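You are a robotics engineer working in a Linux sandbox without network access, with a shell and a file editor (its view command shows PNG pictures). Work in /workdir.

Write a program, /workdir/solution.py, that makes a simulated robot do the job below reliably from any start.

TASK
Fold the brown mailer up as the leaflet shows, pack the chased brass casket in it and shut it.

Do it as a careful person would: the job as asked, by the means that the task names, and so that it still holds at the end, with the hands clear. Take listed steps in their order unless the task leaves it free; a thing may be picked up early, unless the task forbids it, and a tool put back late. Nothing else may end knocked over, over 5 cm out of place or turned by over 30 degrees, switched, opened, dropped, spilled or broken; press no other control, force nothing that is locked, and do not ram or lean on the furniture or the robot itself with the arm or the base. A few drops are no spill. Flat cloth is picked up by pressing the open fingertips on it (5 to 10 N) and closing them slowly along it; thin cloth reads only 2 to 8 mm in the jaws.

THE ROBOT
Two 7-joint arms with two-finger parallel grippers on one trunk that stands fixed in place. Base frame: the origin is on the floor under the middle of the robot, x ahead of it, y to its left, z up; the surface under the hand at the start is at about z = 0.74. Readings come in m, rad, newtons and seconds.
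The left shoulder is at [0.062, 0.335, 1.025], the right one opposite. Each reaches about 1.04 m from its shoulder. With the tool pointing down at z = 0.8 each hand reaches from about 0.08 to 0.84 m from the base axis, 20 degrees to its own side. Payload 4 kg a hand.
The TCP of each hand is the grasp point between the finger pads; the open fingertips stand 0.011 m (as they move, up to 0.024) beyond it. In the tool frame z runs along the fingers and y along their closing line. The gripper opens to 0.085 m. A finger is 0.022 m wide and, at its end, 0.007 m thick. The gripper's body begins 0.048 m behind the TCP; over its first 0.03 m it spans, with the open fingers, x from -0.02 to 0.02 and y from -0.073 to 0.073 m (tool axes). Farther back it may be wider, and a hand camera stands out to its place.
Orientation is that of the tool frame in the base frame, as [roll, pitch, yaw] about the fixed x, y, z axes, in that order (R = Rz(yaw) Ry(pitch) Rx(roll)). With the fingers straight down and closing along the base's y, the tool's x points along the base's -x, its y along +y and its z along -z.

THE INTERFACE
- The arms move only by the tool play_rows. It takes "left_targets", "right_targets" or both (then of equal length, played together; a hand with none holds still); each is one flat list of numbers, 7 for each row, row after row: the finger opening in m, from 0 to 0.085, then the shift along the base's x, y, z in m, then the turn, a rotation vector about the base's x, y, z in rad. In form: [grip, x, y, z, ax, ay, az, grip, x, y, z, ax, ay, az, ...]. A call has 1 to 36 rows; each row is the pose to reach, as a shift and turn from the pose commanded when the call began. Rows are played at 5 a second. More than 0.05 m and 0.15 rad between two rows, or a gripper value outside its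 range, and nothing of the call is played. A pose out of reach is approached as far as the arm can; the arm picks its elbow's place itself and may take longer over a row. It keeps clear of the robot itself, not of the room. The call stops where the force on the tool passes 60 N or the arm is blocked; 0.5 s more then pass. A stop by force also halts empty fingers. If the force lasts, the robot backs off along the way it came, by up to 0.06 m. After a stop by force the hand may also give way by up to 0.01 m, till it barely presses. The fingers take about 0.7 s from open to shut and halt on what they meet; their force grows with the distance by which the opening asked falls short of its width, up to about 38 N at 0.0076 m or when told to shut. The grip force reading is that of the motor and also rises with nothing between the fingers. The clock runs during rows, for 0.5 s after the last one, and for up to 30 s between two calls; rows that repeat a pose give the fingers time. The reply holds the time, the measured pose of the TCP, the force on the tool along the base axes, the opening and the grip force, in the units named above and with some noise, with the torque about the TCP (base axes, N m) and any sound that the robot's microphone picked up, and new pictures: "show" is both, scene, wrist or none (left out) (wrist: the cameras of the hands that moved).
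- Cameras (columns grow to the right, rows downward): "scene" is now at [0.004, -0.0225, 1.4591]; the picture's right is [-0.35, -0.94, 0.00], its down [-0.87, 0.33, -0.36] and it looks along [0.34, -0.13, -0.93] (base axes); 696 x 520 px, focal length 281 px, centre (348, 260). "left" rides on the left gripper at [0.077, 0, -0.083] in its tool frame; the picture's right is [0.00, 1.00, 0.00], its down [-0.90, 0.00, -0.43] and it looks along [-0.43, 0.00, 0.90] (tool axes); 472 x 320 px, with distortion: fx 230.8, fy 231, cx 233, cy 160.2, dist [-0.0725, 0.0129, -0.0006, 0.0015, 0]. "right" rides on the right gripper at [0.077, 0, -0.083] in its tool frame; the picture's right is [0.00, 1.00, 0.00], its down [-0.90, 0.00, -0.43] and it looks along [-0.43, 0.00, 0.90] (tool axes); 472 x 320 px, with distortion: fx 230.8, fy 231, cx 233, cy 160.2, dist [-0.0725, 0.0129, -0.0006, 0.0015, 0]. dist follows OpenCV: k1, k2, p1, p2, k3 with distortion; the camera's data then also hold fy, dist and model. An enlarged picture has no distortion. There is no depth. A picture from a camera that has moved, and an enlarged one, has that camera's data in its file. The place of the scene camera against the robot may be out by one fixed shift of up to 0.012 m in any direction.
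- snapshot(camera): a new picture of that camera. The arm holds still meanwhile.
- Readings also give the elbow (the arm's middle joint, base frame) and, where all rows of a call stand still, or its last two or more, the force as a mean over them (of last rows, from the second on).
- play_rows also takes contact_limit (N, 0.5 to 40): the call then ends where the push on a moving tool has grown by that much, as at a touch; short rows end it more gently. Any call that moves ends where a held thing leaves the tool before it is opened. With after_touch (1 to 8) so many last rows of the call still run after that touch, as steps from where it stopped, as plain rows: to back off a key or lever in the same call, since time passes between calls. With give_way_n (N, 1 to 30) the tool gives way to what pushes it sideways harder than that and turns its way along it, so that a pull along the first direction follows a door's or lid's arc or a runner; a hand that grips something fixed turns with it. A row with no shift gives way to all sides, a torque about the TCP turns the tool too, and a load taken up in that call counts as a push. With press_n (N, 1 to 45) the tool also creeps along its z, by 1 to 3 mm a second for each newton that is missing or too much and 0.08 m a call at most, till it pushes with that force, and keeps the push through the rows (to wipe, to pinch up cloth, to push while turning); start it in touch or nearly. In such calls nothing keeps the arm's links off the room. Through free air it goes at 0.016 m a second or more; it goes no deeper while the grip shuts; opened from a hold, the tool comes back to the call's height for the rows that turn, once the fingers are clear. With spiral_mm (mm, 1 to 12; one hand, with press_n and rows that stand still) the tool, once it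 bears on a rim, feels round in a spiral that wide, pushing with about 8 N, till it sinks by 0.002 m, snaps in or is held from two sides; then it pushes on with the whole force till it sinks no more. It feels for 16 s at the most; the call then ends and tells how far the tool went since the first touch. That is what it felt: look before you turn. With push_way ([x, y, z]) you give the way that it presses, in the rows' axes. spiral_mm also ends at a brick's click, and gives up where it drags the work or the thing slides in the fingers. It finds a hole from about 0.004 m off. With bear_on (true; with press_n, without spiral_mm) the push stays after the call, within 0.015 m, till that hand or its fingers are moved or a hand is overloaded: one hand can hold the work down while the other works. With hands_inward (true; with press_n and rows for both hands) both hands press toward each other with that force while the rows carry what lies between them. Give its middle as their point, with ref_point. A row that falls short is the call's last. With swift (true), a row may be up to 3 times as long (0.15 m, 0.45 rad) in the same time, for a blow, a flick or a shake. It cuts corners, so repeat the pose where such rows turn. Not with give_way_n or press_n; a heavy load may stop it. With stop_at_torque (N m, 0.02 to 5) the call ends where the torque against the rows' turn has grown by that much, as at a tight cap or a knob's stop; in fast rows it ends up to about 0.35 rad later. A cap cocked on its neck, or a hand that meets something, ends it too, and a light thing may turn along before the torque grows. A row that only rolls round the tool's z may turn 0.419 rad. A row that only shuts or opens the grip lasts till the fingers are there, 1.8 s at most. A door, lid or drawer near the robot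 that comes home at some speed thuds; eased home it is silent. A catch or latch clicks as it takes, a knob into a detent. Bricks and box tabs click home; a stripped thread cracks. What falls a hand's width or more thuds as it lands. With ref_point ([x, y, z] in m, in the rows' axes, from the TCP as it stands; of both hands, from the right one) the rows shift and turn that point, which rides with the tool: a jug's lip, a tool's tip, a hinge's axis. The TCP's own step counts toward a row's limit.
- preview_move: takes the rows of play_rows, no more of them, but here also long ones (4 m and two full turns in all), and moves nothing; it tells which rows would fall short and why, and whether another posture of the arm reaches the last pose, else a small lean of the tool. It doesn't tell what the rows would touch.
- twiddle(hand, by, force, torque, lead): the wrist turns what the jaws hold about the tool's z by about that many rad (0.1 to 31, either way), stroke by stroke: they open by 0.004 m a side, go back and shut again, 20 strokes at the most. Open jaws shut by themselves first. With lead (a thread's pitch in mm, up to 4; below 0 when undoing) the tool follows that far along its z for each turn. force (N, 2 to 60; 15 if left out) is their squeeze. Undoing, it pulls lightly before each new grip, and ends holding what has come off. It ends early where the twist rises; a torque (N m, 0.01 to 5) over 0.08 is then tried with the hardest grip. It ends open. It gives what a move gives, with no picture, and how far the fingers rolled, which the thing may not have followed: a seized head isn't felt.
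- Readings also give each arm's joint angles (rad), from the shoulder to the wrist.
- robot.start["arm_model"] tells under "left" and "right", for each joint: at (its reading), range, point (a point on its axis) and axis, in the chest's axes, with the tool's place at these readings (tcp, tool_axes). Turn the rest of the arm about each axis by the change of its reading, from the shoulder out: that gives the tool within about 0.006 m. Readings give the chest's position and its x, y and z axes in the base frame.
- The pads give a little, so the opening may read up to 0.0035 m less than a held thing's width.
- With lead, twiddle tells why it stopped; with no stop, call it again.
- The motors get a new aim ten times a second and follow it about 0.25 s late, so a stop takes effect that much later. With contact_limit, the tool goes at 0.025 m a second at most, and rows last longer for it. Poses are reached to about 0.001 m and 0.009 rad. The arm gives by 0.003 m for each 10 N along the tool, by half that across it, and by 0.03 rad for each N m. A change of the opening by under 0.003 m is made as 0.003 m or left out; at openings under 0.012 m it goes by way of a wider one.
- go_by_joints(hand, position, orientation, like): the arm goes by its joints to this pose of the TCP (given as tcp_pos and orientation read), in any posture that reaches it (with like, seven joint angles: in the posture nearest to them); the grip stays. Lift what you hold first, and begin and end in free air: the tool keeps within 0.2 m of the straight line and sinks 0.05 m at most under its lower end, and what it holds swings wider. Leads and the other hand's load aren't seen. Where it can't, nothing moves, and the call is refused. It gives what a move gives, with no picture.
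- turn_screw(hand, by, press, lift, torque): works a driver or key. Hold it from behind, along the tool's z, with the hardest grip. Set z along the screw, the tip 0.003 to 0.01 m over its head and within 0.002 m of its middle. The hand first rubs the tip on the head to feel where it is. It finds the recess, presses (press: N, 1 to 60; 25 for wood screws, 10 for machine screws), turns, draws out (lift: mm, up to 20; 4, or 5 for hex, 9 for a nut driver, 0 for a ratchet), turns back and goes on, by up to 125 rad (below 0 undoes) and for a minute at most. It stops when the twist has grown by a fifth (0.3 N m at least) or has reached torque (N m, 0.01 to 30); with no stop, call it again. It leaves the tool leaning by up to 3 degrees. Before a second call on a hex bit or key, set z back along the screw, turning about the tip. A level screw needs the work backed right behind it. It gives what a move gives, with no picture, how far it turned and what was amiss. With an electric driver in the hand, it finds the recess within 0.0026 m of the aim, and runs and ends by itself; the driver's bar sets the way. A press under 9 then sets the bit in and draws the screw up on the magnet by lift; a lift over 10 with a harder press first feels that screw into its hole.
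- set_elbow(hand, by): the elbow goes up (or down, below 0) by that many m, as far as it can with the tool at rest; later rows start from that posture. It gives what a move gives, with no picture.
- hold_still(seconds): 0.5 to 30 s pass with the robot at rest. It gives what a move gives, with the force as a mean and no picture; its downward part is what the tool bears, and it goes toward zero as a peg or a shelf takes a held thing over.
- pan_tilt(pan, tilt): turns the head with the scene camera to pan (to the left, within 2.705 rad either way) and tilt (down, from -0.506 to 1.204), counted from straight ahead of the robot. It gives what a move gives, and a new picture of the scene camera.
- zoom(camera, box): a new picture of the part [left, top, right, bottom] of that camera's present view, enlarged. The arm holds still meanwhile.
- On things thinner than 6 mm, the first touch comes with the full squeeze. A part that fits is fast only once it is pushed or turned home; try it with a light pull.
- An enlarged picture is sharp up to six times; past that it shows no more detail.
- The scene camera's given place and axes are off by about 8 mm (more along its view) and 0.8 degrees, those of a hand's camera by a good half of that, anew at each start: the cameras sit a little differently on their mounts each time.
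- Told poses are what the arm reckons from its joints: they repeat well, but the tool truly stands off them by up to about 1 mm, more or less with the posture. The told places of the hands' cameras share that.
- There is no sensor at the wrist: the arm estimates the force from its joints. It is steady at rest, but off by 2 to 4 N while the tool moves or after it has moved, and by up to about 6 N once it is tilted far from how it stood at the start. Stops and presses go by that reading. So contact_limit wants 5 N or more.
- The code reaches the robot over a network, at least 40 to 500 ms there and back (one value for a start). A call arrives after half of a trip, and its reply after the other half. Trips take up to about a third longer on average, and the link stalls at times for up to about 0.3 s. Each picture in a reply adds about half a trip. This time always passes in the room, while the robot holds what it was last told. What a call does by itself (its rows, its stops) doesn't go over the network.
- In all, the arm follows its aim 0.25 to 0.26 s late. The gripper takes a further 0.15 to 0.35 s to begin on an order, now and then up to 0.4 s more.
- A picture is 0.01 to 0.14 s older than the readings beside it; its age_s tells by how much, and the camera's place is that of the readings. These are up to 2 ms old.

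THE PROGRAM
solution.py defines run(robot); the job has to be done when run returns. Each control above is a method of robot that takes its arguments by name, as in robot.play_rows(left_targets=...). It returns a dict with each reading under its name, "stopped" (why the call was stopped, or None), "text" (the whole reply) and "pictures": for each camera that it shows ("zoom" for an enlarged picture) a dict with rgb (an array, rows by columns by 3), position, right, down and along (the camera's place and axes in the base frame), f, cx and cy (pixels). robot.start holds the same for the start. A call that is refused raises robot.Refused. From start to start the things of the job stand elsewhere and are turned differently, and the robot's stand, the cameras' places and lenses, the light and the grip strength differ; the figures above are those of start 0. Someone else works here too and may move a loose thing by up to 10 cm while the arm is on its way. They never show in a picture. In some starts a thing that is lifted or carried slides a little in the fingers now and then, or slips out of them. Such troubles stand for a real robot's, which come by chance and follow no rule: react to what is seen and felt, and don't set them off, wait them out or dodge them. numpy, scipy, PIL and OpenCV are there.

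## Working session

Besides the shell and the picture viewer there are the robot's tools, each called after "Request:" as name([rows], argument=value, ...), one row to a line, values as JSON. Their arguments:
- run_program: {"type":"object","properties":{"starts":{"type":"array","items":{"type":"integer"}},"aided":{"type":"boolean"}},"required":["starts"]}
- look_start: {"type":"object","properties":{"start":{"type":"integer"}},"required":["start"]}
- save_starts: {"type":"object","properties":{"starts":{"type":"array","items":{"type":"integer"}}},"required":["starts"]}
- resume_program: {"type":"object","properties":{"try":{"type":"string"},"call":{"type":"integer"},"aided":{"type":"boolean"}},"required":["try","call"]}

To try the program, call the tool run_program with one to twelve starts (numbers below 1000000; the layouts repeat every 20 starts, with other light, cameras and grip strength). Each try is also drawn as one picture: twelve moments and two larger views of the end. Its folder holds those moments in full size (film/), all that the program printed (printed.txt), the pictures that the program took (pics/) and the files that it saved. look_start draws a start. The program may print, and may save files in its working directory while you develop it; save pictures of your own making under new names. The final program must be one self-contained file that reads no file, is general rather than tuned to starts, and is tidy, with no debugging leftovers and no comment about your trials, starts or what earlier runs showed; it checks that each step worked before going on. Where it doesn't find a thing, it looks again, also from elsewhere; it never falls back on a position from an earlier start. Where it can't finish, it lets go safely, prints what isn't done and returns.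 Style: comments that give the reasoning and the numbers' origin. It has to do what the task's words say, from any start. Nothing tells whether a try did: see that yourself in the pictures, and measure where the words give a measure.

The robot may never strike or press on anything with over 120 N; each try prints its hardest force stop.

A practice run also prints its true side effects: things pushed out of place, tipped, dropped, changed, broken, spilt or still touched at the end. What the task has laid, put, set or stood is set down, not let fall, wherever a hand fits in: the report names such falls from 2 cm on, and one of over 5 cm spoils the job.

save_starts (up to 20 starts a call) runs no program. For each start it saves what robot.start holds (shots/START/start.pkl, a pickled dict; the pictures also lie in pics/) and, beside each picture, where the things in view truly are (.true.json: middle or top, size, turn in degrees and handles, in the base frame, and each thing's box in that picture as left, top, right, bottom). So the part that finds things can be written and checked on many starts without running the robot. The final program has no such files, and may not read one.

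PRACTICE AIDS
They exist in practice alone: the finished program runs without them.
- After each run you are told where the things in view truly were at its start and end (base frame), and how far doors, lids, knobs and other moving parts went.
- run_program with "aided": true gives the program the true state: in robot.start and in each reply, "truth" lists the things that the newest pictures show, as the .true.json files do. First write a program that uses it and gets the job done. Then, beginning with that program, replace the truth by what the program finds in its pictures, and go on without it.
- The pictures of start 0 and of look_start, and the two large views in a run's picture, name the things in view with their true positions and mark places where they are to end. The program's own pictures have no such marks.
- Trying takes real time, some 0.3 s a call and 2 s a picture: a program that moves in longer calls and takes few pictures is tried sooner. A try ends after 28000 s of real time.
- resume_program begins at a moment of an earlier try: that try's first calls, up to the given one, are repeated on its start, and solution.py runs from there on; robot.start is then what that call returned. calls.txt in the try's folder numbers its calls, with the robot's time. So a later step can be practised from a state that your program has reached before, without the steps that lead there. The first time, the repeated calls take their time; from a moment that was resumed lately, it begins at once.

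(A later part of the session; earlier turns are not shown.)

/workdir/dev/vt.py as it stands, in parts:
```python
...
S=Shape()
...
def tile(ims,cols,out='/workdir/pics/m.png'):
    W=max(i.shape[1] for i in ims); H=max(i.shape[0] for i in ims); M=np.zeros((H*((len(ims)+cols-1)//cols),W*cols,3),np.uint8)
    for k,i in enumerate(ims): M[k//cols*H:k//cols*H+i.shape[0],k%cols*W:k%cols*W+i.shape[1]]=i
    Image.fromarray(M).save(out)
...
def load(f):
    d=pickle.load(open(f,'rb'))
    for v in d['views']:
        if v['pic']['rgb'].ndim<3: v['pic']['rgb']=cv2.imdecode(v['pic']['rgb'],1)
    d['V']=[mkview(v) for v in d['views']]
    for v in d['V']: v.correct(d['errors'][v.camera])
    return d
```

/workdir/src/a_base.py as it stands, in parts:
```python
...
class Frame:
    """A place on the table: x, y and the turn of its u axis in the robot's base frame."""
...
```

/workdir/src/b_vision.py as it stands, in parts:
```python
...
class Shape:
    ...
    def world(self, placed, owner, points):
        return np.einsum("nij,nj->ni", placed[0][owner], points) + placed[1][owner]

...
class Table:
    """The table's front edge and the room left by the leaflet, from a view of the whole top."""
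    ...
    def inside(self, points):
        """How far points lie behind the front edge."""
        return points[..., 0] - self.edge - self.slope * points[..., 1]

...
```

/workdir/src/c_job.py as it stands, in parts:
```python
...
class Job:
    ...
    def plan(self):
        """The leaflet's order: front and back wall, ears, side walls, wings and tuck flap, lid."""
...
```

```bash
cd /workdir && sed -n 421,820p src/c_job.py; cat src/z_dev.py
```

```text
    def let_go(self, s):
        here = self.arms.sent[HAND[s]].opened(22)
        self.arms.move(HAND[s], [here] * 3 + [here.moved(here.R[:, 2] * -45)], 20)
        self.pins.pop(s, None)

    def straighten_front(self):
        """Folding the ears has let the walls sink outward, and so lifted the ears into the side wall's way."""
        self.hold_wall(1, -1, 93)
        self.let_go(1)

    # ------------------------------------------------------------ side walls

    def raise_side(self, s):
        """A pad goes under the raised edge and pushes the side upright. It rises faster than the edge at first:
        its friction then points the push upward, so the lowest crease breaks and the other two stay stiff."""
        arms, hand, cut = self.arms, HAND[s], Section(self.box, (s * 93, 0), (s, 0), 0)

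        def bearing(root, bend, lean, depth):
            return cut.under(*chain(SIDE_ROW, (root, bend, bend)), lean, depth)

        self.pin_base(-s)
        if chain(SIDE_ROW, self.side_folds(s))[0][1] < 15:
            self.raise_edge(hand, cut, SIDE_ROW, (8, 24, 24))
        else:
            arms.move(hand, [cut.pad((sum(SIDE_ROW) + 15, w), 12) for w in (130, 4)])
        keys = [(3, 8.5, 14, 20), (12, 12, 25, 20), (25, 14, 28, 12), (40, 12, 25, 12), (60, 10, 20, 18), (94, 10, 12, 22)]
        arms.move(hand, [bearing(*keys[0])], 4)
        arms.move(hand, [bearing(*k) for k in blend(keys, 6)[1:]], 10)
        arms.wait(3)
        clear = bearing(30, 0, 12, 0)
        arms.move(hand, [bearing(root, 4, 12, 22) for root in (75, 60, 45)] + [clear, clear.moved(60 * EZ)], 20)

    def crease_top(self, s):
        """Shut fingers, as an open one would curl, fold the inner wall over the ears. They press close to the wall
        top, so that this crease takes the larger set: only then does the card's spring hold the tabs in their slots."""
        arms, hand, box = self.arms, HAND[s], self.box

        def behind(root, top, inner, r, gap=0):
            (out, w), slope = chain((*SIDE_ROW[:2], r), (root, top, inner))
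            normal, R = np.array([s * sin(slope), 0, -cos(slope)]), down(right=s * 15)
            return box.tip(touching(np.array([s * (93 + out), 0, w]), normal, R, 12) + gap * normal, R)

        folds, over = self.side_folds(s), (93, 90, 6, 10, -2)
        arms.move(hand, [behind(*folds, 85, 22), behind(*folds, 24, 12)])
        keys = [(*folds, 24, 0), (90, 30, 6, 16, 0), (93, 60, 8, 12, 0), over]
        arms.move(hand, [behind(*k) for k in blend(keys, 7)], 12)
        arms.wait(2)
        arms.move(hand, [behind(*k) for k in blend([over, (92, 88, 20, 30, 0), (90, 85, 55, 48, 0)], 7)], 12)
        arms.wait(3)
        keys = [(88, 72, 38, 42), (75, 60, 30, 42), (60, 52, 24, 42), (55, 45, 20, 42, 10)]
        arms.move(hand, [behind(*k) for k in keys], 12)

    def roll_side(self, s):
        """The inner finger rolls the inner wall down while the outer one backs the outer wall;
        shutting them then drives the tabs along the base to their slots."""
        arms, hand, cut = self.arms, HAND[s], Section(self.box, (s * 93, 0), (s, 0), 0)

        def die(root, slope, lean, r, gap=0, slack=0):
            across, normal, outside = polar(-lean), polar(slope - 90), polar(root - 90)
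            inner = chain((*SIDE_ROW[:2], r), (root, (slope - root) / 2, (slope - root) / 2))[0]
            inner += (CARD / 2 + gap + 6 * max(0, normal @ across)) * normal
            opening = across @ (chain(SIDE_ROW[:1], (root,))[0] - inner) + CARD / 2
            if slope > 165:
                opening = max(opening, (CARD / 2 - outside @ (inner - (0, CARD / 2))) / (outside @ across))
            opening = max(opening + slack, 0)
            return cut.tips(inner + across * opening / 2, lean, opening)

        if sum(self.side_folds(s)[1:]) < 60:
            self.crease_top(s)
            keys = [(50, 128, 25, 45, 10, 15), (65, 165, 28, 45, 0, 5), (80, 185, 28, 45, 0, 0), (88, 200, 25, 45, 0, 0)]
        else:       # curled already: the outer wall must come up first, or the inner one drags the ears along
            keys = [(50, 172, 25, 45, 6, 15), (65, 174, 28, 45, 0, 0), (80, 186, 28, 45, 0, 0), (89, 202, 25, 45, 0, 0)]
            arms.move(hand, [die(*keys[0]).moved(50 * EZ)])
        keys += [(89, 222, 18, 47, 0, 0), (89, 240, 10, 50, 0, 0), (89, 252, 4, 50, 0, 0)]
        arms.move(hand, [die(*keys[0]).moved(12 * EZ)] * 4 + [die(*keys[0])])
        arms.move(hand, [die(*k) for k in blend(keys, 5)[1:]], 10)
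        for _ in range(3):
            arms.move(hand, [cut.tips((-7, 10), 0)] * 2 + [cut.tips((-4, 10), 0)] * 4)
            thick = arms.opening(hand)
            # The two walls and the ears read 9 mm. At about 25 the tabs have caught on the base: ease them and go on.
            if not 12 < thick < 35:
                break
            arms.move(hand, [cut.tips((1.4 - thick / 2, 3), 0)], 2)
            arms.move(hand, [cut.tips((-2.6 - thick / 2, 10), 0, thick + 8)] * 3)
        wide = min(thick + 21, 85)
        arms.move(hand, [cut.tips((1 - thick / 2, 12), 0, wide)] * 4 + [cut.tips((1 - thick / 2, 100), 0, wide)])

    def seat_side(self, s, clicks):
        """A firm push on the wall's top sends its two tabs home; each clicks."""
        hand, box = HAND[s], self.box
        for v in (-22, 22, 0):
            self.arms.move(hand, [box.tip((s * 89.5, v, w), down()) for w in (100, 68)])
            self.arms.move(hand, [box.tip((s * 89.5, v, 54), down())], 2, contact_limit=6)
            self.arms.press(hand, 35, rows=8)
            self.arms.lift(hand)
            if self.arms.clicks >= clicks + 2:
                return

    def lock_side(self, s):
        """Until the first side is locked, nothing but the other hand keeps the back wall upright. Under
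        84 degrees its ear stands in the wall top's way, and from 92 on the back wall itself does."""
        clicks = self.arms.clicks
        if self.side_folds(s)[0] < 84:
            if not self.is_locked(-s):
                self.park(-s)
                self.hold_wall(-s, 1, 88.5)
                self.look({"back wall": 89, f"{HAND[-s]} back ear": 88})
            else:
                self.pin_base(-s)
            self.roll_side(s)
            if self.pins[-s] == "ear":
                self.let_go(-s)
            self.look(*side_outcomes(s, (90, 80, 100)))
        if self.side_folds(s)[0] >= 84:
            self.seat_side(s, clicks)

    def is_locked(self, s):
        """Loose, the outer wall springs back to 50 degrees."""
        root, top, inner = self.side_folds(s)
        return root >= 84 and root + top + inner > 255

    # ------------------------------------------------------------ the lid's flaps

    def wing(self, s):
        """A pinch from above twists the wing in; shut fingers then lay it flat on the lid, which gives way
        and so comes to lean further back."""
        arms, hand, box, rise = self.arms, HAND[s], self.box, self.rise()
        root, R = LID_HINGE + s * 82 * EX, down(front=8, right=s * 16)

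        def grip(a, opening=0, gap=0):
            up, inward = lid_axes(rise)
            along = s * cos(a) * EX + sin(a) * inward
            z = -cos(25) * up - sin(25) * along
            return box.tip(root + 60 * up + 30 * along - gap * z, aim(z, -along), opening)

        def behind(a, give, gap=0):
            up, inward = lid_axes(rise + give)
            along, normal = s * cos(a) * EX + sin(a) * inward, s * sin(a) * EX - cos(a) * inward
            return box.tip(touching(root + 55 * up + 34 * along, normal, R) + gap * normal, R)

        self.pin_base(-s)
        first, clear = self.fold(f"{hand} wing"), box.tip((s * 150, 25, 170), R)
        if first < 55:
            arms.move(hand, [box.tip((s * 160, 60, 190), down(-s * 80)), grip(first, 30, 60), grip(first, 30)])
            self.pinch(hand)
            arms.move(hand, [grip(a) for a in np.linspace(first, 122, 19)[1:]])
            arms.wait(4)
            arms.move(hand, [grip(a) for a in np.linspace(122, 72, 8)[1:]] + [grip(72, 25)] * 3 + [grip(72, 25, 60)])
            arms.move(hand, [box.tip((s * 160, 30, 190), down(-s * 80))])
        arms.move(hand, [clear, behind(70, 0, 25), behind(70, 0, 3)])
        arms.move(hand, [behind(*k) for k in blend([(70, 0), (100, 2), (125, 13), (150, 27), (172, 38)], 5)[1:]], 12)
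        arms.wait(5)
        arms.move(hand, [behind(150, 24), behind(125, 12), behind(100, 5), behind(85, 5, 15), clear], 15)

    def tuck(self):
        """Twisted to 100 degrees only, the flap springs back to 56: inside it then presses on the front wall,
        which holds the lid shut. The wrist goes the long way round, as its last joint ends short of the other."""
        arms, box, rise = self.arms, self.box, self.rise()
        first = max(self.fold("tuck"), 20, rise - 100)      # up there the wrist leans back by 10 degrees at most

        def grip(rise, a, opening=0, gap=0):
            along = lid_axes(rise - a)[0]
            point = LID_HINGE + 35 * EX + LID_ROW[1] * lid_axes(rise)[0] + (22 + gap) * along
            return box.tip(point, aim(-along, EX), opening)

        way = [box.tip((150 - 38 * k, 20 + 27 * k, 250), down(-90 * k), 50) for k in (0.5, 1, 2, 3)]
        self.pin_base(-1)
        arms.move("right", way + [grip(rise, first, 60, 45), grip(rise, first, 60)])
        self.pinch("right")
        arms.move("right", [grip(*k) for k in blend([(rise, first), (125, 50), (135, 100)], 8)[1:]])
        arms.wait(4)
        arms.move("right", [grip(*k) for k in blend([(135, 100), (120, 58)], 6)[1:]]
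                  + [grip(120, 58, 30)] * 3 + [grip(120, 58, 30, 50)])
        arms.move("right", [box.tip((200 - 40 * k, 17 * k, 230 + 10 * k), down(-90 * k)) for k in (3, 2, 1)])
        self.park(1, -1)

    # ------------------------------------------------------------ packing and shutting

    def over(self, frame, place, opening):
        """The left hand along the frame's u; its fingertips stand so high when they hold the casket."""
        yaw = self.box.place[2] + wrap(frame.place[2] - self.box.place[2], 180)
        return Frame(*frame.world(place)[:2], yaw).tip((0, 0, place[2]), down(90), CASKET[1]).opened(opening)

    def take_casket(self):
        """By the upper half of its long sides: any deeper and the knuckles would meet the mailer's walls."""
        arms, casket = self.arms, self.seek_casket()
        high = self.over(casket, (0, 0, 200), 80)
        arms.move("left", [arms.sent["left"].moved(EZ * max(0, high.tcp[2] - arms.sent["left"].tcp[2])), high])
        for w in (110, 50, 50):     # it may be moved while the hand is on its way
            arms.move("left", [self.over(casket, (0, 0, w), 80)])
            view = self.eyes.view("left", casket.world([(u, v, 30) for u in (-160, 160) for v in (-160, 160)]))
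            before, casket = casket, find_casket(view, casket.place, 120)
            if casket is None:
                raise Setback("the casket is not where it was")
            if w == 50 and np.linalg.norm(casket.origin - before.origin) < 5:
                break
        arms.move("left", [self.over(casket, (0, 0, 45), 80)])
        if arms.move("left", [self.over(casket, (0, 0, 14), 80)], 5, contact_limit=8):
            raise Setback("a finger met something beside the casket")
        arms.grip("left", 40, 5)
        self.casket = casket
        self.carry([(casket, (0, 0, 30))])

    def carry(self, way):
        """The jaws read 52 mm on the casket, and shut to 40 once it has slipped out."""
        self.arms.move("left", [self.over(*place, 40) for place in way], 20, slips=0)
        if not 46 < self.arms.opening("left") < 58:
            raise Setback("the casket is not in the fingers")

    def set_down(self):
        """Straight down until it is borne, however far it has slid in the fingers; then lets go."""
        arms, here = self.arms, self.arms.sent["left"]
        lowest = here.moved(EZ * (TABLE + reach_of(CASKET[1]) + 11 - here.tcp[2]))
        arms.move("left", [lowest], 3, slips=0, contact_limit=6)
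        here = arms.sent["left"].opened(64)
        arms.move("left", [here] * 4 + [here.moved(75 * EZ)], 20)

    def bring_casket(self, way):
        """Low over the table first, so that a slip is no fall. If it is held up, it goes back where it lay."""
        self.take_casket()
        u, v, _ = self.box.local(self.casket.origin)
        beside = (self.box, (-175, -50, 30)) if u < -175 else (self.casket, (0, 0, 30))
        try:
            self.carry(way(beside))
        except Setback:
            if self.arms.opening("left") < 46:
                raise
            here = self.arms.sent["left"]
            height = max(88, here.tip[2] - TABLE + 10)
            self.carry([(self.box, (*self.box.local(here.tip)[:2], height)), (self.casket, (0, 0, height)), (self.casket, (0, 0, 34))])
        self.set_down()
        self.casket = None

    def way_is_clear(self):
        """The fingers need 40 mm beside the left wall and its ears."""
        self.park(-1)
        self.spot_casket()
        return self.casket_gap(self.box.world([(u, v, 0) for u, v in np.mgrid[-215:0:10, -70:71:10].reshape(2, -1).T]
                                              + [(-140, v, 0) for v in (-110, -90, 90, 110)])) > 32

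    def clear_way(self):
        self.bring_casket(lambda beside: [(self.box, (-330, self.box.local(self.casket.origin)[1], 30))])

    def pack(self):
        """In over the front left corner, clear of the wings; 88 mm takes its foot 14 mm over the walls."""
        box = self.box
        self.bring_casket(lambda beside: [beside, (beside[0], (*beside[1][:2], 88))]
                          + [(box, place) for place in ((-40, -40, 88), (0, -6, 88), (0, -6, 34))])
        self.arms.move("left", [self.over(box, place, 64) for place in ((-40, -45, 100), (-170, -50, 110))], 20)

    def is_packed(self):
        """On the base, clear of the walls and of where the wings and the tuck flap come down."""
        around = self.box.world([(u, v, 30) for u in (-110, 110) for v in (-80, 80)])
        for camera in self.eyes.errors:
            view = self.eyes.view(camera, around)
            casket = view and find_casket(view, self.box.place, 45, CARD)
            if casket:
                corners = casket.world([(u * CASKET[0] / 2, v * CASKET[1] / 2, 0) for u in HAND for v in END])
                return np.all(abs(self.box.local(corners)[:, :2]) < (78, 50))
        return False

    def on_lid(self, rise, lean):
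        """The left fingertips on the lid. The camera faces back, clear of the right hand."""
        (along, inward), R = lid_axes(rise), down(180, front=-lean)
        return self.box.tip(touching(LID_HINGE + 62 * along, -inward, R, 8), R)

    def on_flap(self, rise, a, r, lean, edge, gap=0):
        """The front or back edge of the right fingertips on the tuck flap, r from its crease and beside the
        front wall's notch. It does not slip there, so it sets the angles of both lid and flap."""
        along, inward = lid_axes(rise - a)
        point = LID_HINGE + 22 * EX + LID_ROW[1] * lid_axes(rise)[0] + r * along - (CARD / 2 + gap) * inward
        return self.box.tip(point - 11 * edge * np.array([0, cos(lean), sin(lean)]), down(front=lean))

    def lower_lid(self):
        """Held at 30 degrees for a while, the lid comes to rest at 56, with its flap about level."""
        arms, rise, tuck = self.arms, self.rise(), self.fold("tuck")
        start = self.on_flap(rise, tuck, 34, 0, -1, 12)
        way = [self.box.tip((170, 0, 240), down(-25)), self.box.tip((60, 110, 240), down())]
        arms.move("right", way + [start.moved(45 * EZ), start])
        front = blend([(rise, tuck, 34, 0, -1), (0.7 * rise + 21, 68, 34, 0, -1), (70, 70, 34, 0, -1)], 5)
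        back = blend([(70, 70, 12, 0, 1), (30, 66, 12, 0, 1)], 8)
        arms.move("right", [self.on_flap(*k) for k in front + back[1:]], 15)
        arms.wait(4)
        last = self.on_flap(62, 58, 12, 0, 1)
        arms.move("right", [self.on_flap(a, 62, 12, 0, 1) for a in (38, 46, 54)] + [last, last.moved(30 * EZ)], 15)

    def tuck_in(self):
        """The right hand folds the flap on and steers it in; the left stands behind the mailer as a stop.
        At 102 degrees the flap's edge passes the front wall, at 115 it would meet the wings."""
        arms, box, rise, tuck = self.arms, self.box, self.rise(), self.fold("tuck")
        arms.go({"left": [box.tip((-190, 40, 150), down(90)), box.tip((-130, 105, 130), down(180))],
                 "right": [box.tip((150, -40, 180), down()), self.on_flap(rise, tuck, 27, 0, 1, 25)]})
        arms.move("left", [box.tip(p, down(180)) for p in ((22, 105, 110), (22, 85, 26))])
        arms.move("left", [box.tip((22, 66, 26), down(180))], 4)
        keys = [(rise, tuck, 0), (min(rise, 45), tuck + 3, 0), (min(rise, 38), 72, 5), (33, 82, 10), (33, 96, 13),
                (33, 111, 15), (27, 111, 15), (20, 105, 15)]
        arms.move("right", [self.on_flap(rise, a, 27, lean, 1) for rise, a, lean in blend(keys, 4)], 8)
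        # Standing on the wall's top, the finger holds both flap and mailer, which frees the left hand for the lid.
        arms.press("right", 15, rows=8, bear_on=True)
        arms.move("left", [box.tip((22, 75, w), down(180)) for w in (40, 105)] + [self.on_lid(42, 20)], 25)
        arms.move("left", [self.on_lid(a, 20) for a in (35, 28, 21, 14)], 6, contact_limit=15)
        self.pins[-1] = "lid"
        arms.move("right", [box.tip((22, -64, 68), down(front=15)), box.tip((22, -85, 80), down(front=15))], 8)
        arms.resync("right")
        self.look({"lid": 76, "tuck": 98}, {"lid": 76, "tuck": 64})
        if not self.is_tucked():
            raise Setback("the tuck flap has not gone in behind the front wall")

    def shut(self):
        """The lid is not let go until it has been pressed home: half way down, it would spring out again."""
        arms, way = self.arms, [self.box.tip((-170, 0, 150), down(90)), self.box.tip((-90, 20, 150), down(180))]
        if self.is_tucked():
            arms.move("left", way + [self.on_lid(self.rise() + 15, 10)])
        else:
            self.tuck_in()
        arms.move("left", [self.on_lid(10, 12), self.on_lid(3, 3)], 4, contact_limit=15)
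        arms.press("left", 22, rows=25)
        arms.lift("left")
        self.pins.clear()
        arms.move("left", way[::-1])
        arms.wait(8)        # long enough for a lid that will not hold to creep open

    def is_tucked(self):
        """The flap's edge is behind the front wall and under its top."""
        rise = self.rise()
        _, v, w = LID_HINGE + LID_ROW[1] * lid_axes(rise)[0] + LID_ROW[2] * lid_axes(rise - self.fold("tuck"))[0]
        return v > -58 and w < 55

    # ------------------------------------------------------------ the order of work

    def plan(self):
        """The leaflet's order: front and back wall, ears, side walls, wings and tuck flap, lid."""
        def folding(what, act, least, folds, needs=None):
            return Step(what, act, lambda: self.fold(next(iter(folds))) >= least, [folds], needs)

        def ears_of(end, angle):
            return {f"{side} {end} ear": angle for side in HAND.values()}

        room = Step("slide the blank to where there is room", self.slide, self.has_room, tries=10)
        way = {-1: Step("move the casket out of the fingers' way", self.clear_way, self.way_is_clear), 1: None}
        yield Step("find the blank", self.survey, lambda: self.table is not None, tries=2)
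        yield folding("break the front wall's crease", self.break_front, 11,
                      {"front wall": 16, "lid": 6, "tuck": 1}, room)
        yield folding("fold up the back wall", self.back_wall, 62,
                      {"back wall": 77, "lid": -16, **ears_of("back", -6)}, room)
        yield Step("push the mailer back", self.push_back, lambda: self.state[0] > SECOND_X - 12, [{"back wall": 73}])
        yield folding("fold up the front wall", self.front_wall, 70, {"front wall": 85, **ears_of("front", -9)})
        for s in (-1, 1):
            for e, end in END.items():
                name = f"{HAND[s]} {end} ear"
                yield folding(f"fold in the {name}", partial(self.ear, s, e), 68, {name: 81, f"{end} wall": 73}, way[s])
        yield folding("straighten the front wall", self.straighten_front, 82, {"front wall": 86})
        for s, side in HAND.items():
            yield folding(f"raise the {side} wall", partial(self.raise_side, s), 35,
                          side_outcomes(s, (48, 14, 3))[0], way[s])
            yield Step(f"roll in the {side} wall", partial(self.lock_side, s), partial(self.is_locked, s),
                       side_outcomes(s, (90, 92, 87)))
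        for s, lid in ((-1, -25), (1, -33)):
            yield folding(f"fold the {HAND[s]} wing", partial(self.wing, s), 88, {f"{HAND[s]} wing": 102, "lid": lid})
        yield folding("fold the tuck flap", self.tuck, 42, {"tuck": 56})
        yield Step("pack the casket", self.pack, self.is_packed, tries=4)
        yield Step("bring the lid down", self.lower_lid, lambda: self.rise() < 75, [{"lid": 33, "tuck": 56}])
        yield Step("shut the lid", self.shut, lambda: self.rise() < 4 and self.is_tucked(),
                   [{"lid": 91, "tuck": 88}, {"lid": 70, "tuck": 98}, {"lid": 45, "tuck": 64}])

    def perform(self, step):
        """Acts and looks until the step's test is met; each try starts from what is then seen."""
        trouble = None
        for _ in range(step.tries):
            if step.done():
                return
            if step.needs:
                self.perform(step.needs)
            try:
                step.act()
            except Setback as why:
                trouble = why
                self.back_off()
            if self.table is not None:
                self.look(*step.outcomes)
        if not step.done():
            raise trouble or Setback("it does not stay as it should")


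def run(robot):
    job = Job(robot)
    steps = list(job.plan())
    for number, step in enumerate(steps):
        try:
            job.perform(step)
        except Setback as why:
            with suppress(Setback):
                job.back_off()
            print(f"Could not {step.what}: {why}.")
            print("Not done:", "; ".join(step.what for step in steps[number:]))
            return
    print("The mailer is folded, packed and shut.")


import pickle, sys, time, traceback
np.set_printoptions(precision=1, suppress=True, linewidth=250)
def log(*a):
    with open('log.txt', 'a') as f: print(*a, file=f)
def short(n): return ''.join(w[0] for w in n.replace('wing', 'lid wing').replace('tuck', 'tuck flap').split()).upper()
class Spy:
    """counts calls, keeps the truth"""
    def __init__(s, robot):
        s.r = robot; s.start = robot.start; s.Refused = robot.Refused; s.n = 0; s.T = {}; s.age = {}; s.note(robot.start); s.job = None; s.rec = []
    def note(s, r):
        for t in r.get('truth') or []:
            k = t['name'].replace('brown mailer ', '').replace('lid wing', 'wing').replace('tuck flap', 'tuck'); s.T[k] = t; s.age[k] = s.n
    def __getattr__(s, name):
        def f(**k):
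            s.n += 1; r = getattr(s.r, name)(**k); s.note(r)
            if name == 'zoom': s.rec.append(dict(name=k['camera'], pic={**r['pictures']['zoom'], 'rgb': cv2.imencode('.png', r['pictures']['zoom']['rgb'])[1]}, reply={a: b for a, b in s.job.arms.reply.items() if a not in ('pictures', 'truth', 'arm_model')}))
            elif name != 'pan_tilt':
                hs = [h for h in ('left', 'right') if h + '_targets' in k or k.get('hand') == h]; X = s.job.box; ex = ' | '.join(l[:130] for l in r['text'].split('\n') if l and not l.startswith(('time_s', 'left_', 'right_', 'chest', 'head pan', 'left joints', 'right joints', 'stops so')))
                with open('detail.txt', 'a') as o:
                    print(s.n, f"{r['time_s']:.0f}", name[:4], *[f"{h[0]} {X.local(Arms.measured(type('A', (Arms,), dict(reply=r, __init__=lambda s: None))(), h).tip)} o{r[h + '_opening'] * 1000:.1f} F{np.array(r[h + '_force']) @ X.R}" for h in hs], '|', s.angles(), '|', (s.pose() - X.place if s.T else ''), s.T.get('brown mailer', {}).get('tilt'), ex, file=o)
            return r
        return f
    def angles(s): return ' '.join(f"{short(n)}={t['now']:.0f}" for n, t in sorted(s.T.items()) if abs(t.get('now', 0)) >= 3 and s.age[n] == s.n)
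    def pose(s):
        m = s.T['brown mailer']; A = [(0, 0)]; Q = [m['centre'][:2]]; last = s.age['brown mailer']
        piv = {'back wall': (0, 54), 'front wall': (0, -54), 'right outer wall': (93.1, 0), 'left outer wall': (-93.1, 0)}
        for sd, k in (('right', 1), ('left', -1)):
            if abs(s.T.get(sd + ' outer wall', {}).get('now', 9)) < 2: piv.update({sd + ' wall top': (k * 150.2, 0), sd + ' inner wall': (k * 157, 0)})
        for n, p in piv.items():
            if s.age.get(n, -9) >= last and 'pivot' in s.T[n]: A.append(p); Q.append(s.T[n]['pivot'][:2])
        if len(A) < 3: return np.array([m['centre'][0] * 1000, m['centre'][1] * 1000, m['yaw']])
        A = np.array(A) @ [1, 1j]; Q = np.array(Q) @ [1, 1j] * 1000
        k = np.sum((Q - Q.mean()) * np.conj(A - A.mean())); k /= abs(k); c = Q.mean() - k * A.mean()
        return np.array([c.real, c.imag, np.degrees(np.angle(k))])
class Dev(Job):
    def true_state(self):
        spy = self.arms.robot; x = self.state.copy(); x[:3] = spy.pose()
        for n in self.shape.names[1:]:
            if n in spy.T: x[self.shape.index(n)] = spy.T[n].get('now', 0)
        return x
    def report(self, before=None, outcomes=()):
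        spy = self.arms.robot; self.k = getattr(self, 'k', 0) + 1
        tr = self.true_state() if spy.T else None; names = list(outcomes[0]) if outcomes else []
        pickle.dump(dict(stage=self.stage, views=spy.rec, before=before, outcomes=outcomes, est=self.state, truth=tr, errors=self.eyes.errors, T=spy.T, fresh={n: spy.n - a for n, a in spy.age.items()}, call=spy.n, pins=self.pins), open(f'look{self.k:02d}.pkl', 'wb')); spy.rec = []
        r = self.arms.reply; head = f"{self.k} c{spy.n} t{r['time_s']:.0f} {self.stage} {self.state[:3]}"; tail = f'k{self.arms.clicks}' * bool(self.arms.clicks)
        if tr is None: return log(head, *[f'{short(n)}={self.fold(n):.0f}' for n in names], tail)
        e = self.state - tr
        log(head, 'e', e[:3], *[f'{short(n)}={tr[i]:.0f}{e[i]:+.0f}' for n in self.shape.names[1:] for i in [self.shape.index(n)] if abs(e[i]) > 9 or n in names], tail)
    def survey(self):
        super().survey(); self.report()
    def look(self, *outcomes):
        before = self.state.copy()
        try: super().look(*outcomes)
        finally: self.report(before, outcomes)
    def back_off(self):
        log('  SETBACK', self.stage, 'c%d' % self.arms.robot.n, str(sys.exc_info()[1])[:200], [f.lineno for f in traceback.extract_tb(sys.exc_info()[2])]); super().back_off()
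    def perform(self, step):
        f = getattr(step.act, 'func', step.act); old = self.stage; self.depth = getattr(self, 'depth', 0) + 1; begin(self, f.__name__ + ''.join(f'{x:+d}' for x in getattr(step.act, 'args', ()))); super().perform(step); self.depth -= 1
        if self.depth: begin(self, old)
def begin(job, name):
    job.stage = name
    with open('detail.txt', 'a') as o: print('#', job.stage, np.round(job.arms.reply['left_joint angles'], 2).tolist(), np.round(job.arms.reply['right_joint angles'], 2).tolist(), file=o)
_find = find_casket
def find_casket(view, around, span, floor=0.0):
    c = _find(view, around, span, floor); k = SPY.T.get('chased brass casket')
    with open('detail.txt', 'a') as o: print('casket', view.camera, c and c.place, k and (k['centre'], k['yaw']), file=o)
    return c
def run(robot):
    global SPY
    spy = SPY = Spy(robot)
    if 'RESUME' in globals():
        spy.start = dict(robot.start, pictures={c: dict(j, rgb=np.zeros((520, 696, 3) if c == 'scene' else (320, 472, 3))) for c, j in RESUME['wide'].items()}); spy.n = RESUME['call']
        spy.age = {k: spy.n for k in spy.age}
    job = spy.job = Dev(spy); job.stage = 'start'
    try:
        if 'RESUME' in globals():
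            job.state = np.array(RESUME['state']); job.eyes.errors.update({c: np.array(e) for c, e in RESUME['errors'].items()}); job.k = 50; job.table = 0
            return exp(job)
        if 'exp' in globals(): return exp(job)
        for step in job.plan(): job.perform(step)
        log('DONE', job.arms.reply['time_s'])
    except Exception:
        log('FAILED', job.stage, spy.n, traceback.format_exc()[-300:])
```

```bash
cd /workdir; ls -d runs/057* 2>/dev/null || ls -d */057* ; cat dev/d.sh; for s in 29 35 36 39; do echo == $s; cat $(ls -d */057_start$s)/log.txt | cut -c1-220 | tail -14; done
```

```text
runs/057_start27
runs/057_start29
runs/057_start31
runs/057_start33
runs/057_start35
runs/057_start36
runs/057_start38
runs/057_start39
#!/bin/bash
# d.sh RUN STAGE [filter of angle names to drop] [width] [max lines]
awk -v s="$2" '/^#/{p=($2==s);next} p' /workdir/runs/$1/detail.txt | sed -E "s/ (${3:-ZZ})=-?[0-9]+//g; s/ +/ /g; s/\[ /[/g" | cut -c1-${4:-170} | head -${5:-22}
== 29
  SETBACK shut c357 a pose is out of reach [1427, 1367, 1345, 196, 183]
28 c367 t916 shut [ 469.3 -170.5  -85.4] e [ 0.3 -0.5  0.3] L=30+1 TF=54+1 RWT=93-12 RIW=86+12 LWT=93-13 LIW=86+13 k4
  SETBACK shut c369 a pose is out of reach [1427, 1367, 1345, 196, 183]
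29 c379 t950 shut [ 469.5 -170.6  -85.5] e [ 0.5 -0.6  0.2] L=30+0 TF=54+1 RWT=93-12 RIW=86+12 LWT=93-13 LIW=86+13 k4
  SETBACK shut c381 a pose is out of reach [1427, 1367, 1345, 196, 183]
30 c391 t983 shut [ 468.9 -170.7  -85.4] e [-0.1 -0.7  0.3] L=30+1 TF=54+1 RWT=93-12 RIW=86+12 LWT=93-13 LIW=86+14 k4
FAILED shut 391 ^^^^^^^^^^^^^^^^^^^^^^^^^^^^^^^^^^^^^^^^^^^^^^^^^^^^^
  File "solution.py", line 196, in move
    return self.go({hand: poses}, step, **options)
           ~~~~~~~^^^^^^^^^^^^^^^^^^^^^^^^^^^^^^^^
  File "solution.py", line 183, in go
    raise Setback(why)
<run_path>.Setback: a pose is out of reach

== 35
22 c272 t605 wing+1 [ 464.3 -132.2  -86.6] e [ 0.9 -0.2  0.1] L=-37-3 RWT=93-20 RIW=86+21 RLW=102+2 k4
23 c284 t641 tuck [ 463.1 -130.4  -86.3] e [-0.2 -0.4  0.3] TF=53-2 RWT=93-21 RIW=86+21 k4
24 c305 t674 pack [ 463.1 -130.4  -86.2] e [-0.3 -0.4  0.4] RWT=93-20 RIW=86+21 k4
25 c314 t692 lower_lid [ 465.2 -130.2  -86.1] e [-0.5 -0.2 -0.1] L=30-0 TF=54+0 RWT=93-21 RIW=86+21 k4
26 c326 t723 shut [ 465.5 -130.2  -86. ] e [-0.9 -1.   0.1] L=74-1 TF=101+10 RWT=93-17 RIW=86+25 k4
27 c332 t750 shut [ 465.5 -130.2  -86. ] e [-1.2 -0.2 -0. ] L=92-19 TF=88+23 RWT=93-17 RIW=86+25 k4
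FAILED shut 332 ^^^
  File "solution.py", line 822, in park
    self.arms.go(paths)
    ~~~~~~~~~~~~^^^^^^^
  File "solution.py", line 183, in go
    raise Setback(why)
<run_path>.Setback: stopped in row 9 (left hand): the arm was blocked (upper arm on something outside); the commanded pose is now the measured one

== 36
1 c17 t27 survey [393.3 -98.6 -89.5] e [ 0.9 -0.7 -0.1] 
2 c21 t31 survey [393.5 -98.6 -89.5] e [ 1.1 -0.6 -0.1] 
3 c30 t43 slide [ 368.1 -134.1  -89.7] e [ 1.1 -1.  -0.1] 
4 c48 t89 break_front [ 368.5 -135.1  -89.7] e [ 1.4 -1.1 -0.1] FW=6-0 L=4-2 TF=1+2 
5 c66 t138 break_front [ 368.4 -135.5  -89.9] e [ 1.4 -1.1 -0.2] FW=7-0 L=6-2 TF=1+2 
6 c84 t186 break_front [ 368.4 -136.   -89.9] e [ 1.6 -1.3 -0. ] FW=7-1 L=8-2 TF=1+2 
FAILED break_front 84                                                                                                                           ~~~~~~~~~~~~~~~^^^^^^
  File "solution.py", line 1434, in perform
    raise trouble or Setback("it does not stay as it should")
<run_path>.Setback: it does not stay as it should

== 39
  SETBACK survey c14 the cameras do not agree on where the blank lies [1427, 1501, 758]
  SETBACK survey c34 the cameras do not agree on where the blank lies [1427, 1501, 758]
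FAILED survey 40 t()
    ~~~~~~~~^^
  File "solution.py", line 1501, in survey
    super().survey(); self.report()
    ~~~~~~~~~~~~~~^^
  File "solution.py", line 758, in survey
    raise Setback("the cameras do not agree on where the blank lies")
<run_path>.Setback: the cameras do not agree on where the blank lies
```

```bash
cd /workdir && ls runs/057_start39 runs/057_start39/pics | head -40; dev/d.sh 057_start36 break_front ZZ 200 22; echo; dev/d.sh 057_start38 break_front ZZ 200 22
```

```text
runs/057_start39:
calls.txt
detail.txt
film
film.png
log.txt
pics
printed.txt
solution.py

runs/057_start39/pics:
000_left.json
000_left.png
000_right.json
000_right.png
000_scene.json
000_scene.png
003_scene.json
003_scene.png
004_zoom.json
004_zoom.png
005_scene.json
005_scene.png
006_zoom.json
006_zoom.png
007_scene.json
007_scene.png
008_zoom.json
008_zoom.png
009_scene.json
009_scene.png
010_zoom.json
010_zoom.png
011_scene.json
011_scene.png
012_zoom.json
012_zoom.png
013_scene.json
013_scene.png
014_zoom.json
32 48 play l [-0.5 -62.6 11.6] o0.0 F[1.4 -1.4 2. ] | | [-1.1 0.9 0.1] 0 
33 50 play l [-0.7 -62.4 7.3] o0.0 F[1.4 -2.5 2.6] | | [-1.1 0.9 0.1] 0 stopped in row 4 (left hand): the force on the tool changed by as much as was asked; the commanded pose now lies on the row's li
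34 52 play l [-0.7 -62.5 6.5] o0.0 F[-8.2 -7. 36.1] | | [-1.1 0.7 0.1] 0 
35 55 play r [-0.1 246.5 8.6] o50.4 F[3.3 -2.2 1.1] | | [-1.1 0.6 0.1] 0 
36 57 play r [-0.8 246.9 4.4] o50.4 F[2.8 0.2 1.7] | | [-1.1 0.6 0.1] 0 stopped in row 5 (right hand): the force on the tool changed by as much as was asked; the commanded pose now lies on the row's l
37 59 play r [0.5 239.6 4.4] o51.6 F[0.9 7.9 2.6] | | [-1.1 0.6 0.1] 0 
38 64 play r [0.9 211.3 101.5] o51.6 F[0.8 5.6 1.6] | BW=11 L=21 TF=6 | [-1.1 0.5 0.1] 0 
39 68 play r [1. 248.4 7.4] o50.4 F[2.2 0.2 0.2] | L=4 | [-1.1 0.5 0.1] 0 
40 69 play r [1.4 238. 8.2] o51.9 F[0.8 10.3 -1. ] | L=4 | [-1.1 0.5 0.1] 0 
41 76 play r [1.3 62.8 252.1] o50.7 F[2. 2.3 -1.3] | BW=14 FW=21 L=18 | [-17.1 0.1 0.1] 43 
42 80 hold | BW=14 FW=21 L=18 | [-17.1 0.1 0.1] 43 
43 84 play r [0.8 235.8 118.2] o50.4 F[2.5 -0.3 -0.6] | L=4 | [-1.1 0.1 0.1] 2 
44 86 play l [0.3 -62.4 16.7] o0.0 F[0.4 -0.6 0.8] | FW=6 L=4 | [-1. 0.1 -0. ] 1 
45 89 play l [-210.3 -18. 150.5] o0.0 F[1.2 -0.3 1. ] r [211. -21.4 148.4] o0.0 F[3.1 0.1 -0.2] | FW=6 | [-1. 0.1 0. ] 1 
50 96 play l [0.8 -61.9 11.8] o0.0 F[2. -1.1 1.5] | FW=6 L=4 | [-1.4 1.1 0.1] 1 
51 98 play l [0.5 -61.6 8.3] o0.0 F[1.5 -2. 4.3] | FW=4 L=4 | [-1.4 1. 0.1] 1 stopped in row 4 (left hand): the force on the tool changed by as much as was asked; the commanded pose now lies on the ro
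52 99 play l [0.5 -61.9 6.3] o0.0 F[-8.3 -6.3 37.6] | FW=4 L=4 | [-1.5 0.8 0.1] 4 
53 103 play r [1. 247.5 7.3] o50.1 F[2.7 -0.8 -0.5] | L=4 | [-1.4 0.7 0.1] 1 
54 105 play r [0.7 248.5 4.4] o50.1 F[3.4 -0. -0.1] | L=3 | [-1.4 0.7 0.1] 1 stopped in row 5 (right hand): the force on the tool changed by as much as was asked; the commanded pose now lies on the ro
55 107 play r [0.3 238.8 4.4] o51.3 F[2.9 7.4 1.4] | L=4 | [-1.4 0.7 0.1] 1 
56 112 play r [0.4 210.1 101.2] o51.3 F[2.1 5.5 0.7] | BW=9 L=22 TF=5 | [-1.4 0.7 0.1] 2 
57 115 play r [0.3 247.2 7.2] o50.4 F[3.7 2. 3.2] | L=6 | [-1.4 0.7 0.1] 1 

32 52 play l [-0.6 -62.1 12.3] o0.0 F[-0.2 1. -1.2] | | [-0.4 -0.3 -0.1] 0 
33 53 play l [-0.2 -61.7 6.6] o0.0 F[-0.4 -0.5 1.9] | | [-0.4 -0.3 -0.1] 0 stopped in row 4 (left hand): the force on the tool changed by as much as was asked; the commanded pose now lies on the row's
34 55 play l [-0.4 -61.8 6.2] o0.0 F[-11.4 -5.5 37.4] | | [-0.4 -0.4 -0. ] 0 
35 58 play r [-1. 247.6 9.8] o50.6 F[-0.4 0.6 0.4] | | [-0.3 -0.5 -0.1] 0 
36 60 play r [-0.8 249. 4. ] o50.6 F[0.4 0.8 0.3] | | [-0.3 -0.5 -0.1] 0 stopped in row 5 (right hand): the force on the tool changed by as much as was asked; the commanded pose now lies on the row's 
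37 62 play r [0.1 240.2 3.8] o51.8 F[-2.6 12. 1.2] | | [-0.3 -0.8 -0.1] 0 
38 68 play r [1.1 210.3 101.9] o51.5 F[0.5 5.2 2.9] | BW=9 L=24 TF=8 | [-0.3 -0.9 -0.3] 0 
39 71 play r [0.3 246.4 7. ] o50.6 F[-0.1 0.2 -0.3] | L=5 | [-0.3 -1.3 -0.3] 0 
40 73 play r [0.6 237.7 9.6] o51.5 F[-1.8 7.4 1.4] | L=6 | [-0.3 -1.3 -0.3] 0 
41 80 play r [0.5 61.4 252.6] o50.9 F[-2. 1.5 -0.5] | BW=13 FW=42 L=21 TF=3 | [-15.3 -0.9 -0.2] 43 
42 84 hold | BW=13 FW=42 L=20 TF=3 | [-15.4 -1.2 -0.2] 43 
43 87 play r [0.6 235.2 119.6] o50.6 F[0.7 0.7 0.3] | FW=13 L=8 | [-1.8 -1.3 -0.4] 13 
44 90 play l [-0. -62.3 16.1] o0.0 F[0.7 0.5 -2. ] | FW=16 L=8 | [-1.3 -0.9 -0.3] 0 
45 93 play l [-210. -21.6 150. ] o0.0 F[-0.1 -1. -0.6] r [210.9 -19.8 148.9] o0.0 F[0.1 0.7 1.1] | FW=16 | [-1.3 -1.1 -0.2] 0 
```

View /workdir/runs/057_start36/film.png

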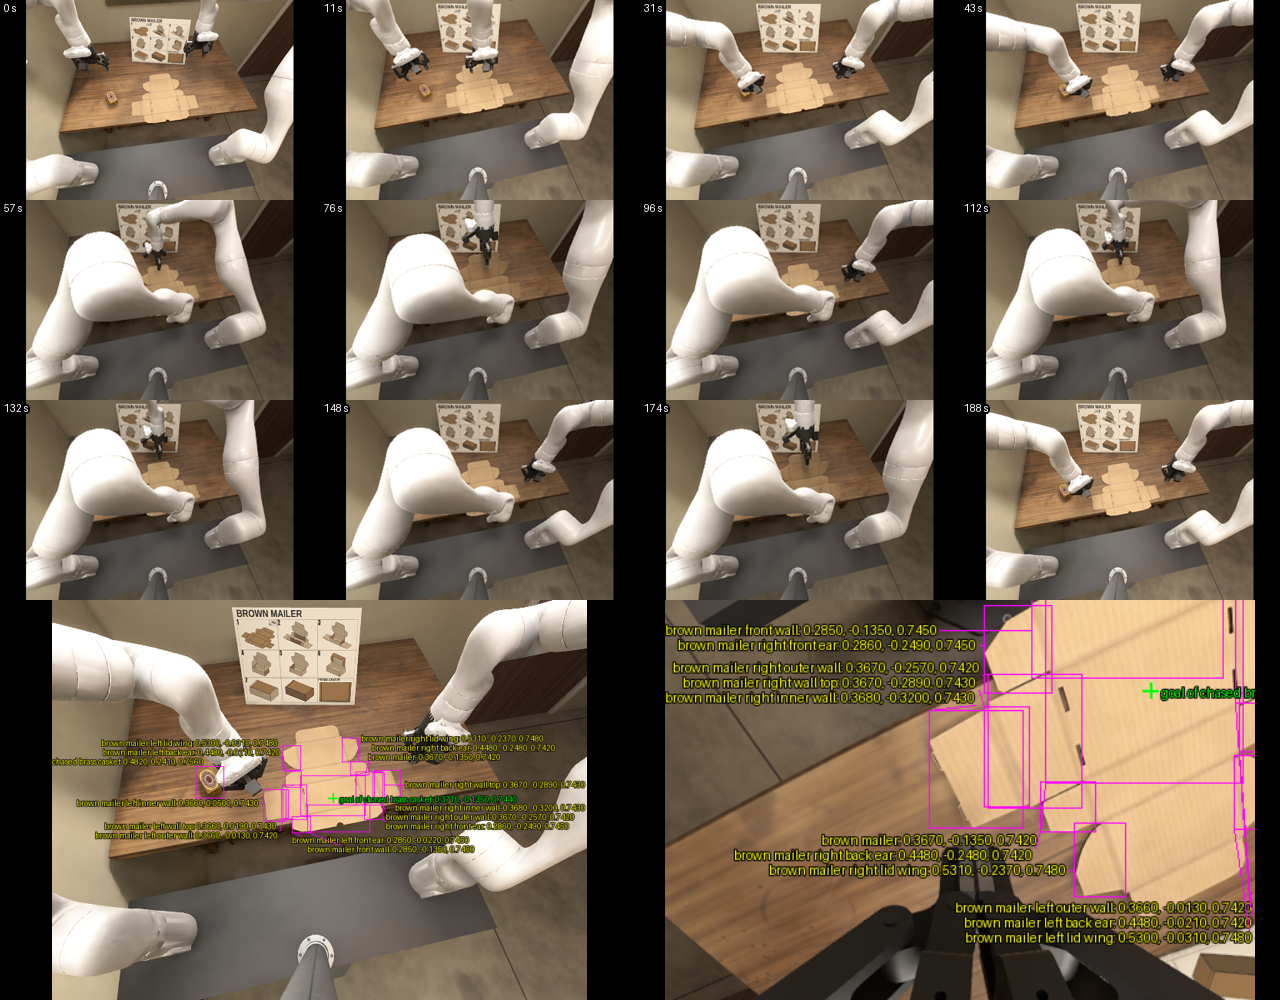

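```bash
cd /workdir && cat dev/vt.py | head -50; ls dev | tr '\n' ' '; ls runs/057_start36/pics | tr '\n' ' ' | cut -c1-900
```

```text
import pickle,sys,time,glob
from PIL import Image
for f in ('a_base','b_vision'): exec(open(f'/workdir/src/{f}.py').read())
np.set_printoptions(precision=2,suppress=True,linewidth=200)
class FakeArms(Arms):
    def __init__(s,reply): s.reply=reply
def mkview(v): return View(v['name'],v['pic'],arm_spheres(FakeArms(v['reply']),v['name']))
S=Shape()
def draw(view,state,z=2):
    im=np.uint8(np.clip(np.exp(view.log)-8,0,255)); im=cv2.resize(im,None,fx=z,fy=z,interpolation=cv2.INTER_CUBIC)
    ch,_,p,a=S.edges(state,view)
    for q,c in zip(view.project(p),S.crease[ch]): cv2.circle(im,tuple(np.int32((q*z+(z-1)/2)*16)),16,(0,255,255) if c else (0,255,0),-1,cv2.LINE_AA,4)
    return im
def tile(ims,cols,out='/workdir/pics/m.png'):
    W=max(i.shape[1] for i in ims); H=max(i.shape[0] for i in ims); M=np.zeros((H*((len(ims)+cols-1)//cols),W*cols,3),np.uint8)
    for k,i in enumerate(ims): M[k//cols*H:k//cols*H+i.shape[0],k%cols*W:k%cols*W+i.shape[1]]=i
    Image.fromarray(M).save(out)
def truepose(T):
    m=T['brown mailer']; A=[(0,0)]; Q=[m['centre'][:2]]
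    ref={'back wall':(0,82.6),'front wall':(0,-82.6),'lid':(0,163.4),'tuck flap':(0,240.6),'right inner wall':(185,0),'left inner wall':(-185,0),'right wall top':(153.8,0),'left wall top':(-153.8,0),'right outer wall':(122,0),'left outer wall':(-122,0),
       'right back ear':(113.4,81.1),'left back ear':(-113.4,81.1),'right front ear':(113.4,-81.1),'left front ear':(-113.4,-81.1),'right lid wing':(102.8,164),'left lid wing':(-102.8,164)}
    for n,r in ref.items():
        if 'brown mailer '+n in T: A.append(r); Q.append(T['brown mailer '+n]['centre'][:2])
    A=np.array(A)@[1,1j]; Q=np.array(Q)@[1,1j]*1000
    k=np.sum((Q-Q.mean())*np.conj(A-A.mean())); k/=abs(k); c=Q.mean()-k*A.mean()
    return np.array([c.real,c.imag,np.degrees(np.angle(k))])

def load(f):
    d=pickle.load(open(f,'rb'))
    for v in d['views']:
        if v['pic']['rgb'].ndim<3: v['pic']['rgb']=cv2.imdecode(v['pic']['rgb'],1)
    d['V']=[mkview(v) for v in d['views']]
    for v in d['V']: v.correct(d['errors'][v.camera])
    return d
b.sh c_job_052.py c_job_055.py c_job_v1.py d.sh e1.py e10.py e11.py e12.py e13.py e14.py e2.py e3.py e4.py e5.py e6.py e7.py e8.py e9.py kin.py lib.py lib2.py m2.py m3.py mk.sh mock.py q1.py r.py res.py rolls.py rolls2.py s2.py s3.py s4.py s5.py sh2.sh show.sh st.py sum.sh t1.py t2.py tools.py v1.py v10.py v11.py v2.py v3.py v4.py v5.py v6.py v7.py v8.py v9.py vt.py 000_left.json 000_left.png 000_right.json 000_right.png 000_scene.json 000_scene.png 003_scene.json 003_scene.png 004_zoom.json 004_zoom.png 005_zoom.json 005_zoom.png 008_zoom.json 008_zoom.png 010_zoom.json 010_zoom.png 014_zoom.json 014_zoom.png 017_zoom.json 017_zoom.png 019_zoom.json 019_zoom.png 020_zoom.json 020_zoom.png 023_zoom.json 023_zoom.png 024_zoom.json 024_zoom.png 025_zoom.json 025_zoom.png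 026_zoom.json 026_zoom.png 034_zoom.json 034_zoom.png 035_zoom.json 035_zoom.png 036_zoom.json 036_zoom.png 037_zoom.json 037_zoom.png 058_zoom.json 058_zoom.png 059_zoom.json 059_zoom.png 060_zoom.json 060_zoom.png 061_zoom.json 061_zoom.png 081_zoom.json 081_zoom.png 082_zoom.json 082_zoom.png 083_zoom.json 083_zoom.png 085_zoom.json 085_zoom.png 105_zoom.json 105_zoom.png 106_zoom.json 106_zoom.png 107_zoom.json 107_zoom.png 
```

```bash
cd /workdir && cat > dev/v12.py <<'E'
exec(open('/workdir/dev/vt.py').read())
ims=[]
for r in sys.argv[1:]:
    d=load(f'/workdir/runs/{r}/look01.pkl'); v=[x for x in d['V'] if x.camera=='scene'][-2]
    F=Frame(*d['est'][:3]); T=Table(v,F,F.world(S.points))
    print(r,d['est'][:3],'edge',T.edge,T.slope,'inside',T.inside(F.origin), 'at y-130',T.edge-130*T.slope)
    xs,ys=np.arange(200,480,1.),np.arange(-400,150,1.)
    im=np.uint8(np.clip(np.exp(v.plan(xs,ys)[0])-8,0,255)).copy()
    for k,y in enumerate(ys[::8]): cv2.circle(im,(k*8,int(T.edge+T.slope*y-200)),1,(0,255,0),-1)
    ims.append(im[::-1,::-1])
tile(ims,2)
E
python3 dev/v12.py 057_start36 057_start38 057_start27 057_start29 057_start31 057_start33; for s in 27 29 31 33 35 38; do grep -E "break_front|slide" runs/057_start$s/log.txt | tail -1; done; for s in 20 22 23 24 25 26; do grep -E "break_front|slide" runs/055_start$s/log.txt | tail -1; done
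```

```text
057_start36 [393.3  -98.63 -89.48] edge 284.0 6.938893903907228e-18 inside 109.29707875919024 at y-130 284.0
057_start38 [ 434.38 -125.12  -93.77] edge 294.0 -0.009999999999999995 inside 139.1250708077085 at y-130 295.3
057_start27 [ 389.2  -129.19  -97.82] edge 242.0 -0.019999999999999997 inside 144.61525212289624 at y-130 244.6
057_start29 [ 421.76 -142.79 -119.96] edge 244.0 6.938893903907228e-18 inside 177.75747280461354 at y-130 244.0
057_start31 [ 424.84 -164.11 -100.46] edge 244.0 -0.009999999999999995 inside 179.19860016769175 at y-130 245.3
057_start33 [ 443.54 -133.8  -101.58] edge 246.0 6.938893903907228e-18 inside 197.53558869472164 at y-130 246.0
4 c48 t92 break_front [ 360.9 -129.7  -92. ] e [0.2 0.3 0.7] FW=16-0 L=7-1 TF=1+3 
6 c66 t131 break_front [ 361.  -161.   -91.3] e [ 1.   0.  -0.1] FW=15-2 L=9-0 TF=1+2 
4 c48 t98 break_front [ 363.3 -125.5  -92.1] e [ 0.9 -0.2  0.3] FW=16-2 L=7-1 TF=1+3 
5 c57 t115 break_front [ 359.7 -130.   -91.3] e [ 0.3  0.2 -0.4] FW=16-2 L=8-1 TF=1+3 
5 c57 t105 break_front [ 355.8 -130.3  -89.4] e [ 0.6 -0.6 -0.1] FW=16-2 L=8-1 TF=1+1 
4 c48 t93 break_front [ 373.8 -136.7  -90.7] e [0.9 0.  0.1] FW=16-2 L=8-1 TF=1+2 
6 c65 t117 break_front [ 358.3 -130.9  -88.1] e [ 0.7 -0.2  0.3] FW=16-1 L=8-1 TF=1+2 
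5 c56 t106 break_front [ 352.8 -132.9  -91. ] e [ 1.6 -1.9 -0.7] FW=16-2 L=6-1 TF=1+2 
5 c56 t115 break_front [ 346.2 -127.9  -90.4] e [ 0.3  1.1 -0.1] FW=16-1 L=7-0 TF=1+2 
5 c56 t108 break_front [ 361.5 -129.8  -90.8] e [ 2.5  0.3 -0. ] FW=15+2 L=8+0 TF=1+2 
5 c56 t92 break_front [ 362.6 -129.7  -89.1] e [ 1.1  0.3 -0.1] FW=16-2 L=7-1 TF=1+2 
7 c74 t107 break_front [ 361.1 -130.4  -91.8] e [1.3 0.5 0. ] FW=16-2 L=8-1 TF=1+2 
```

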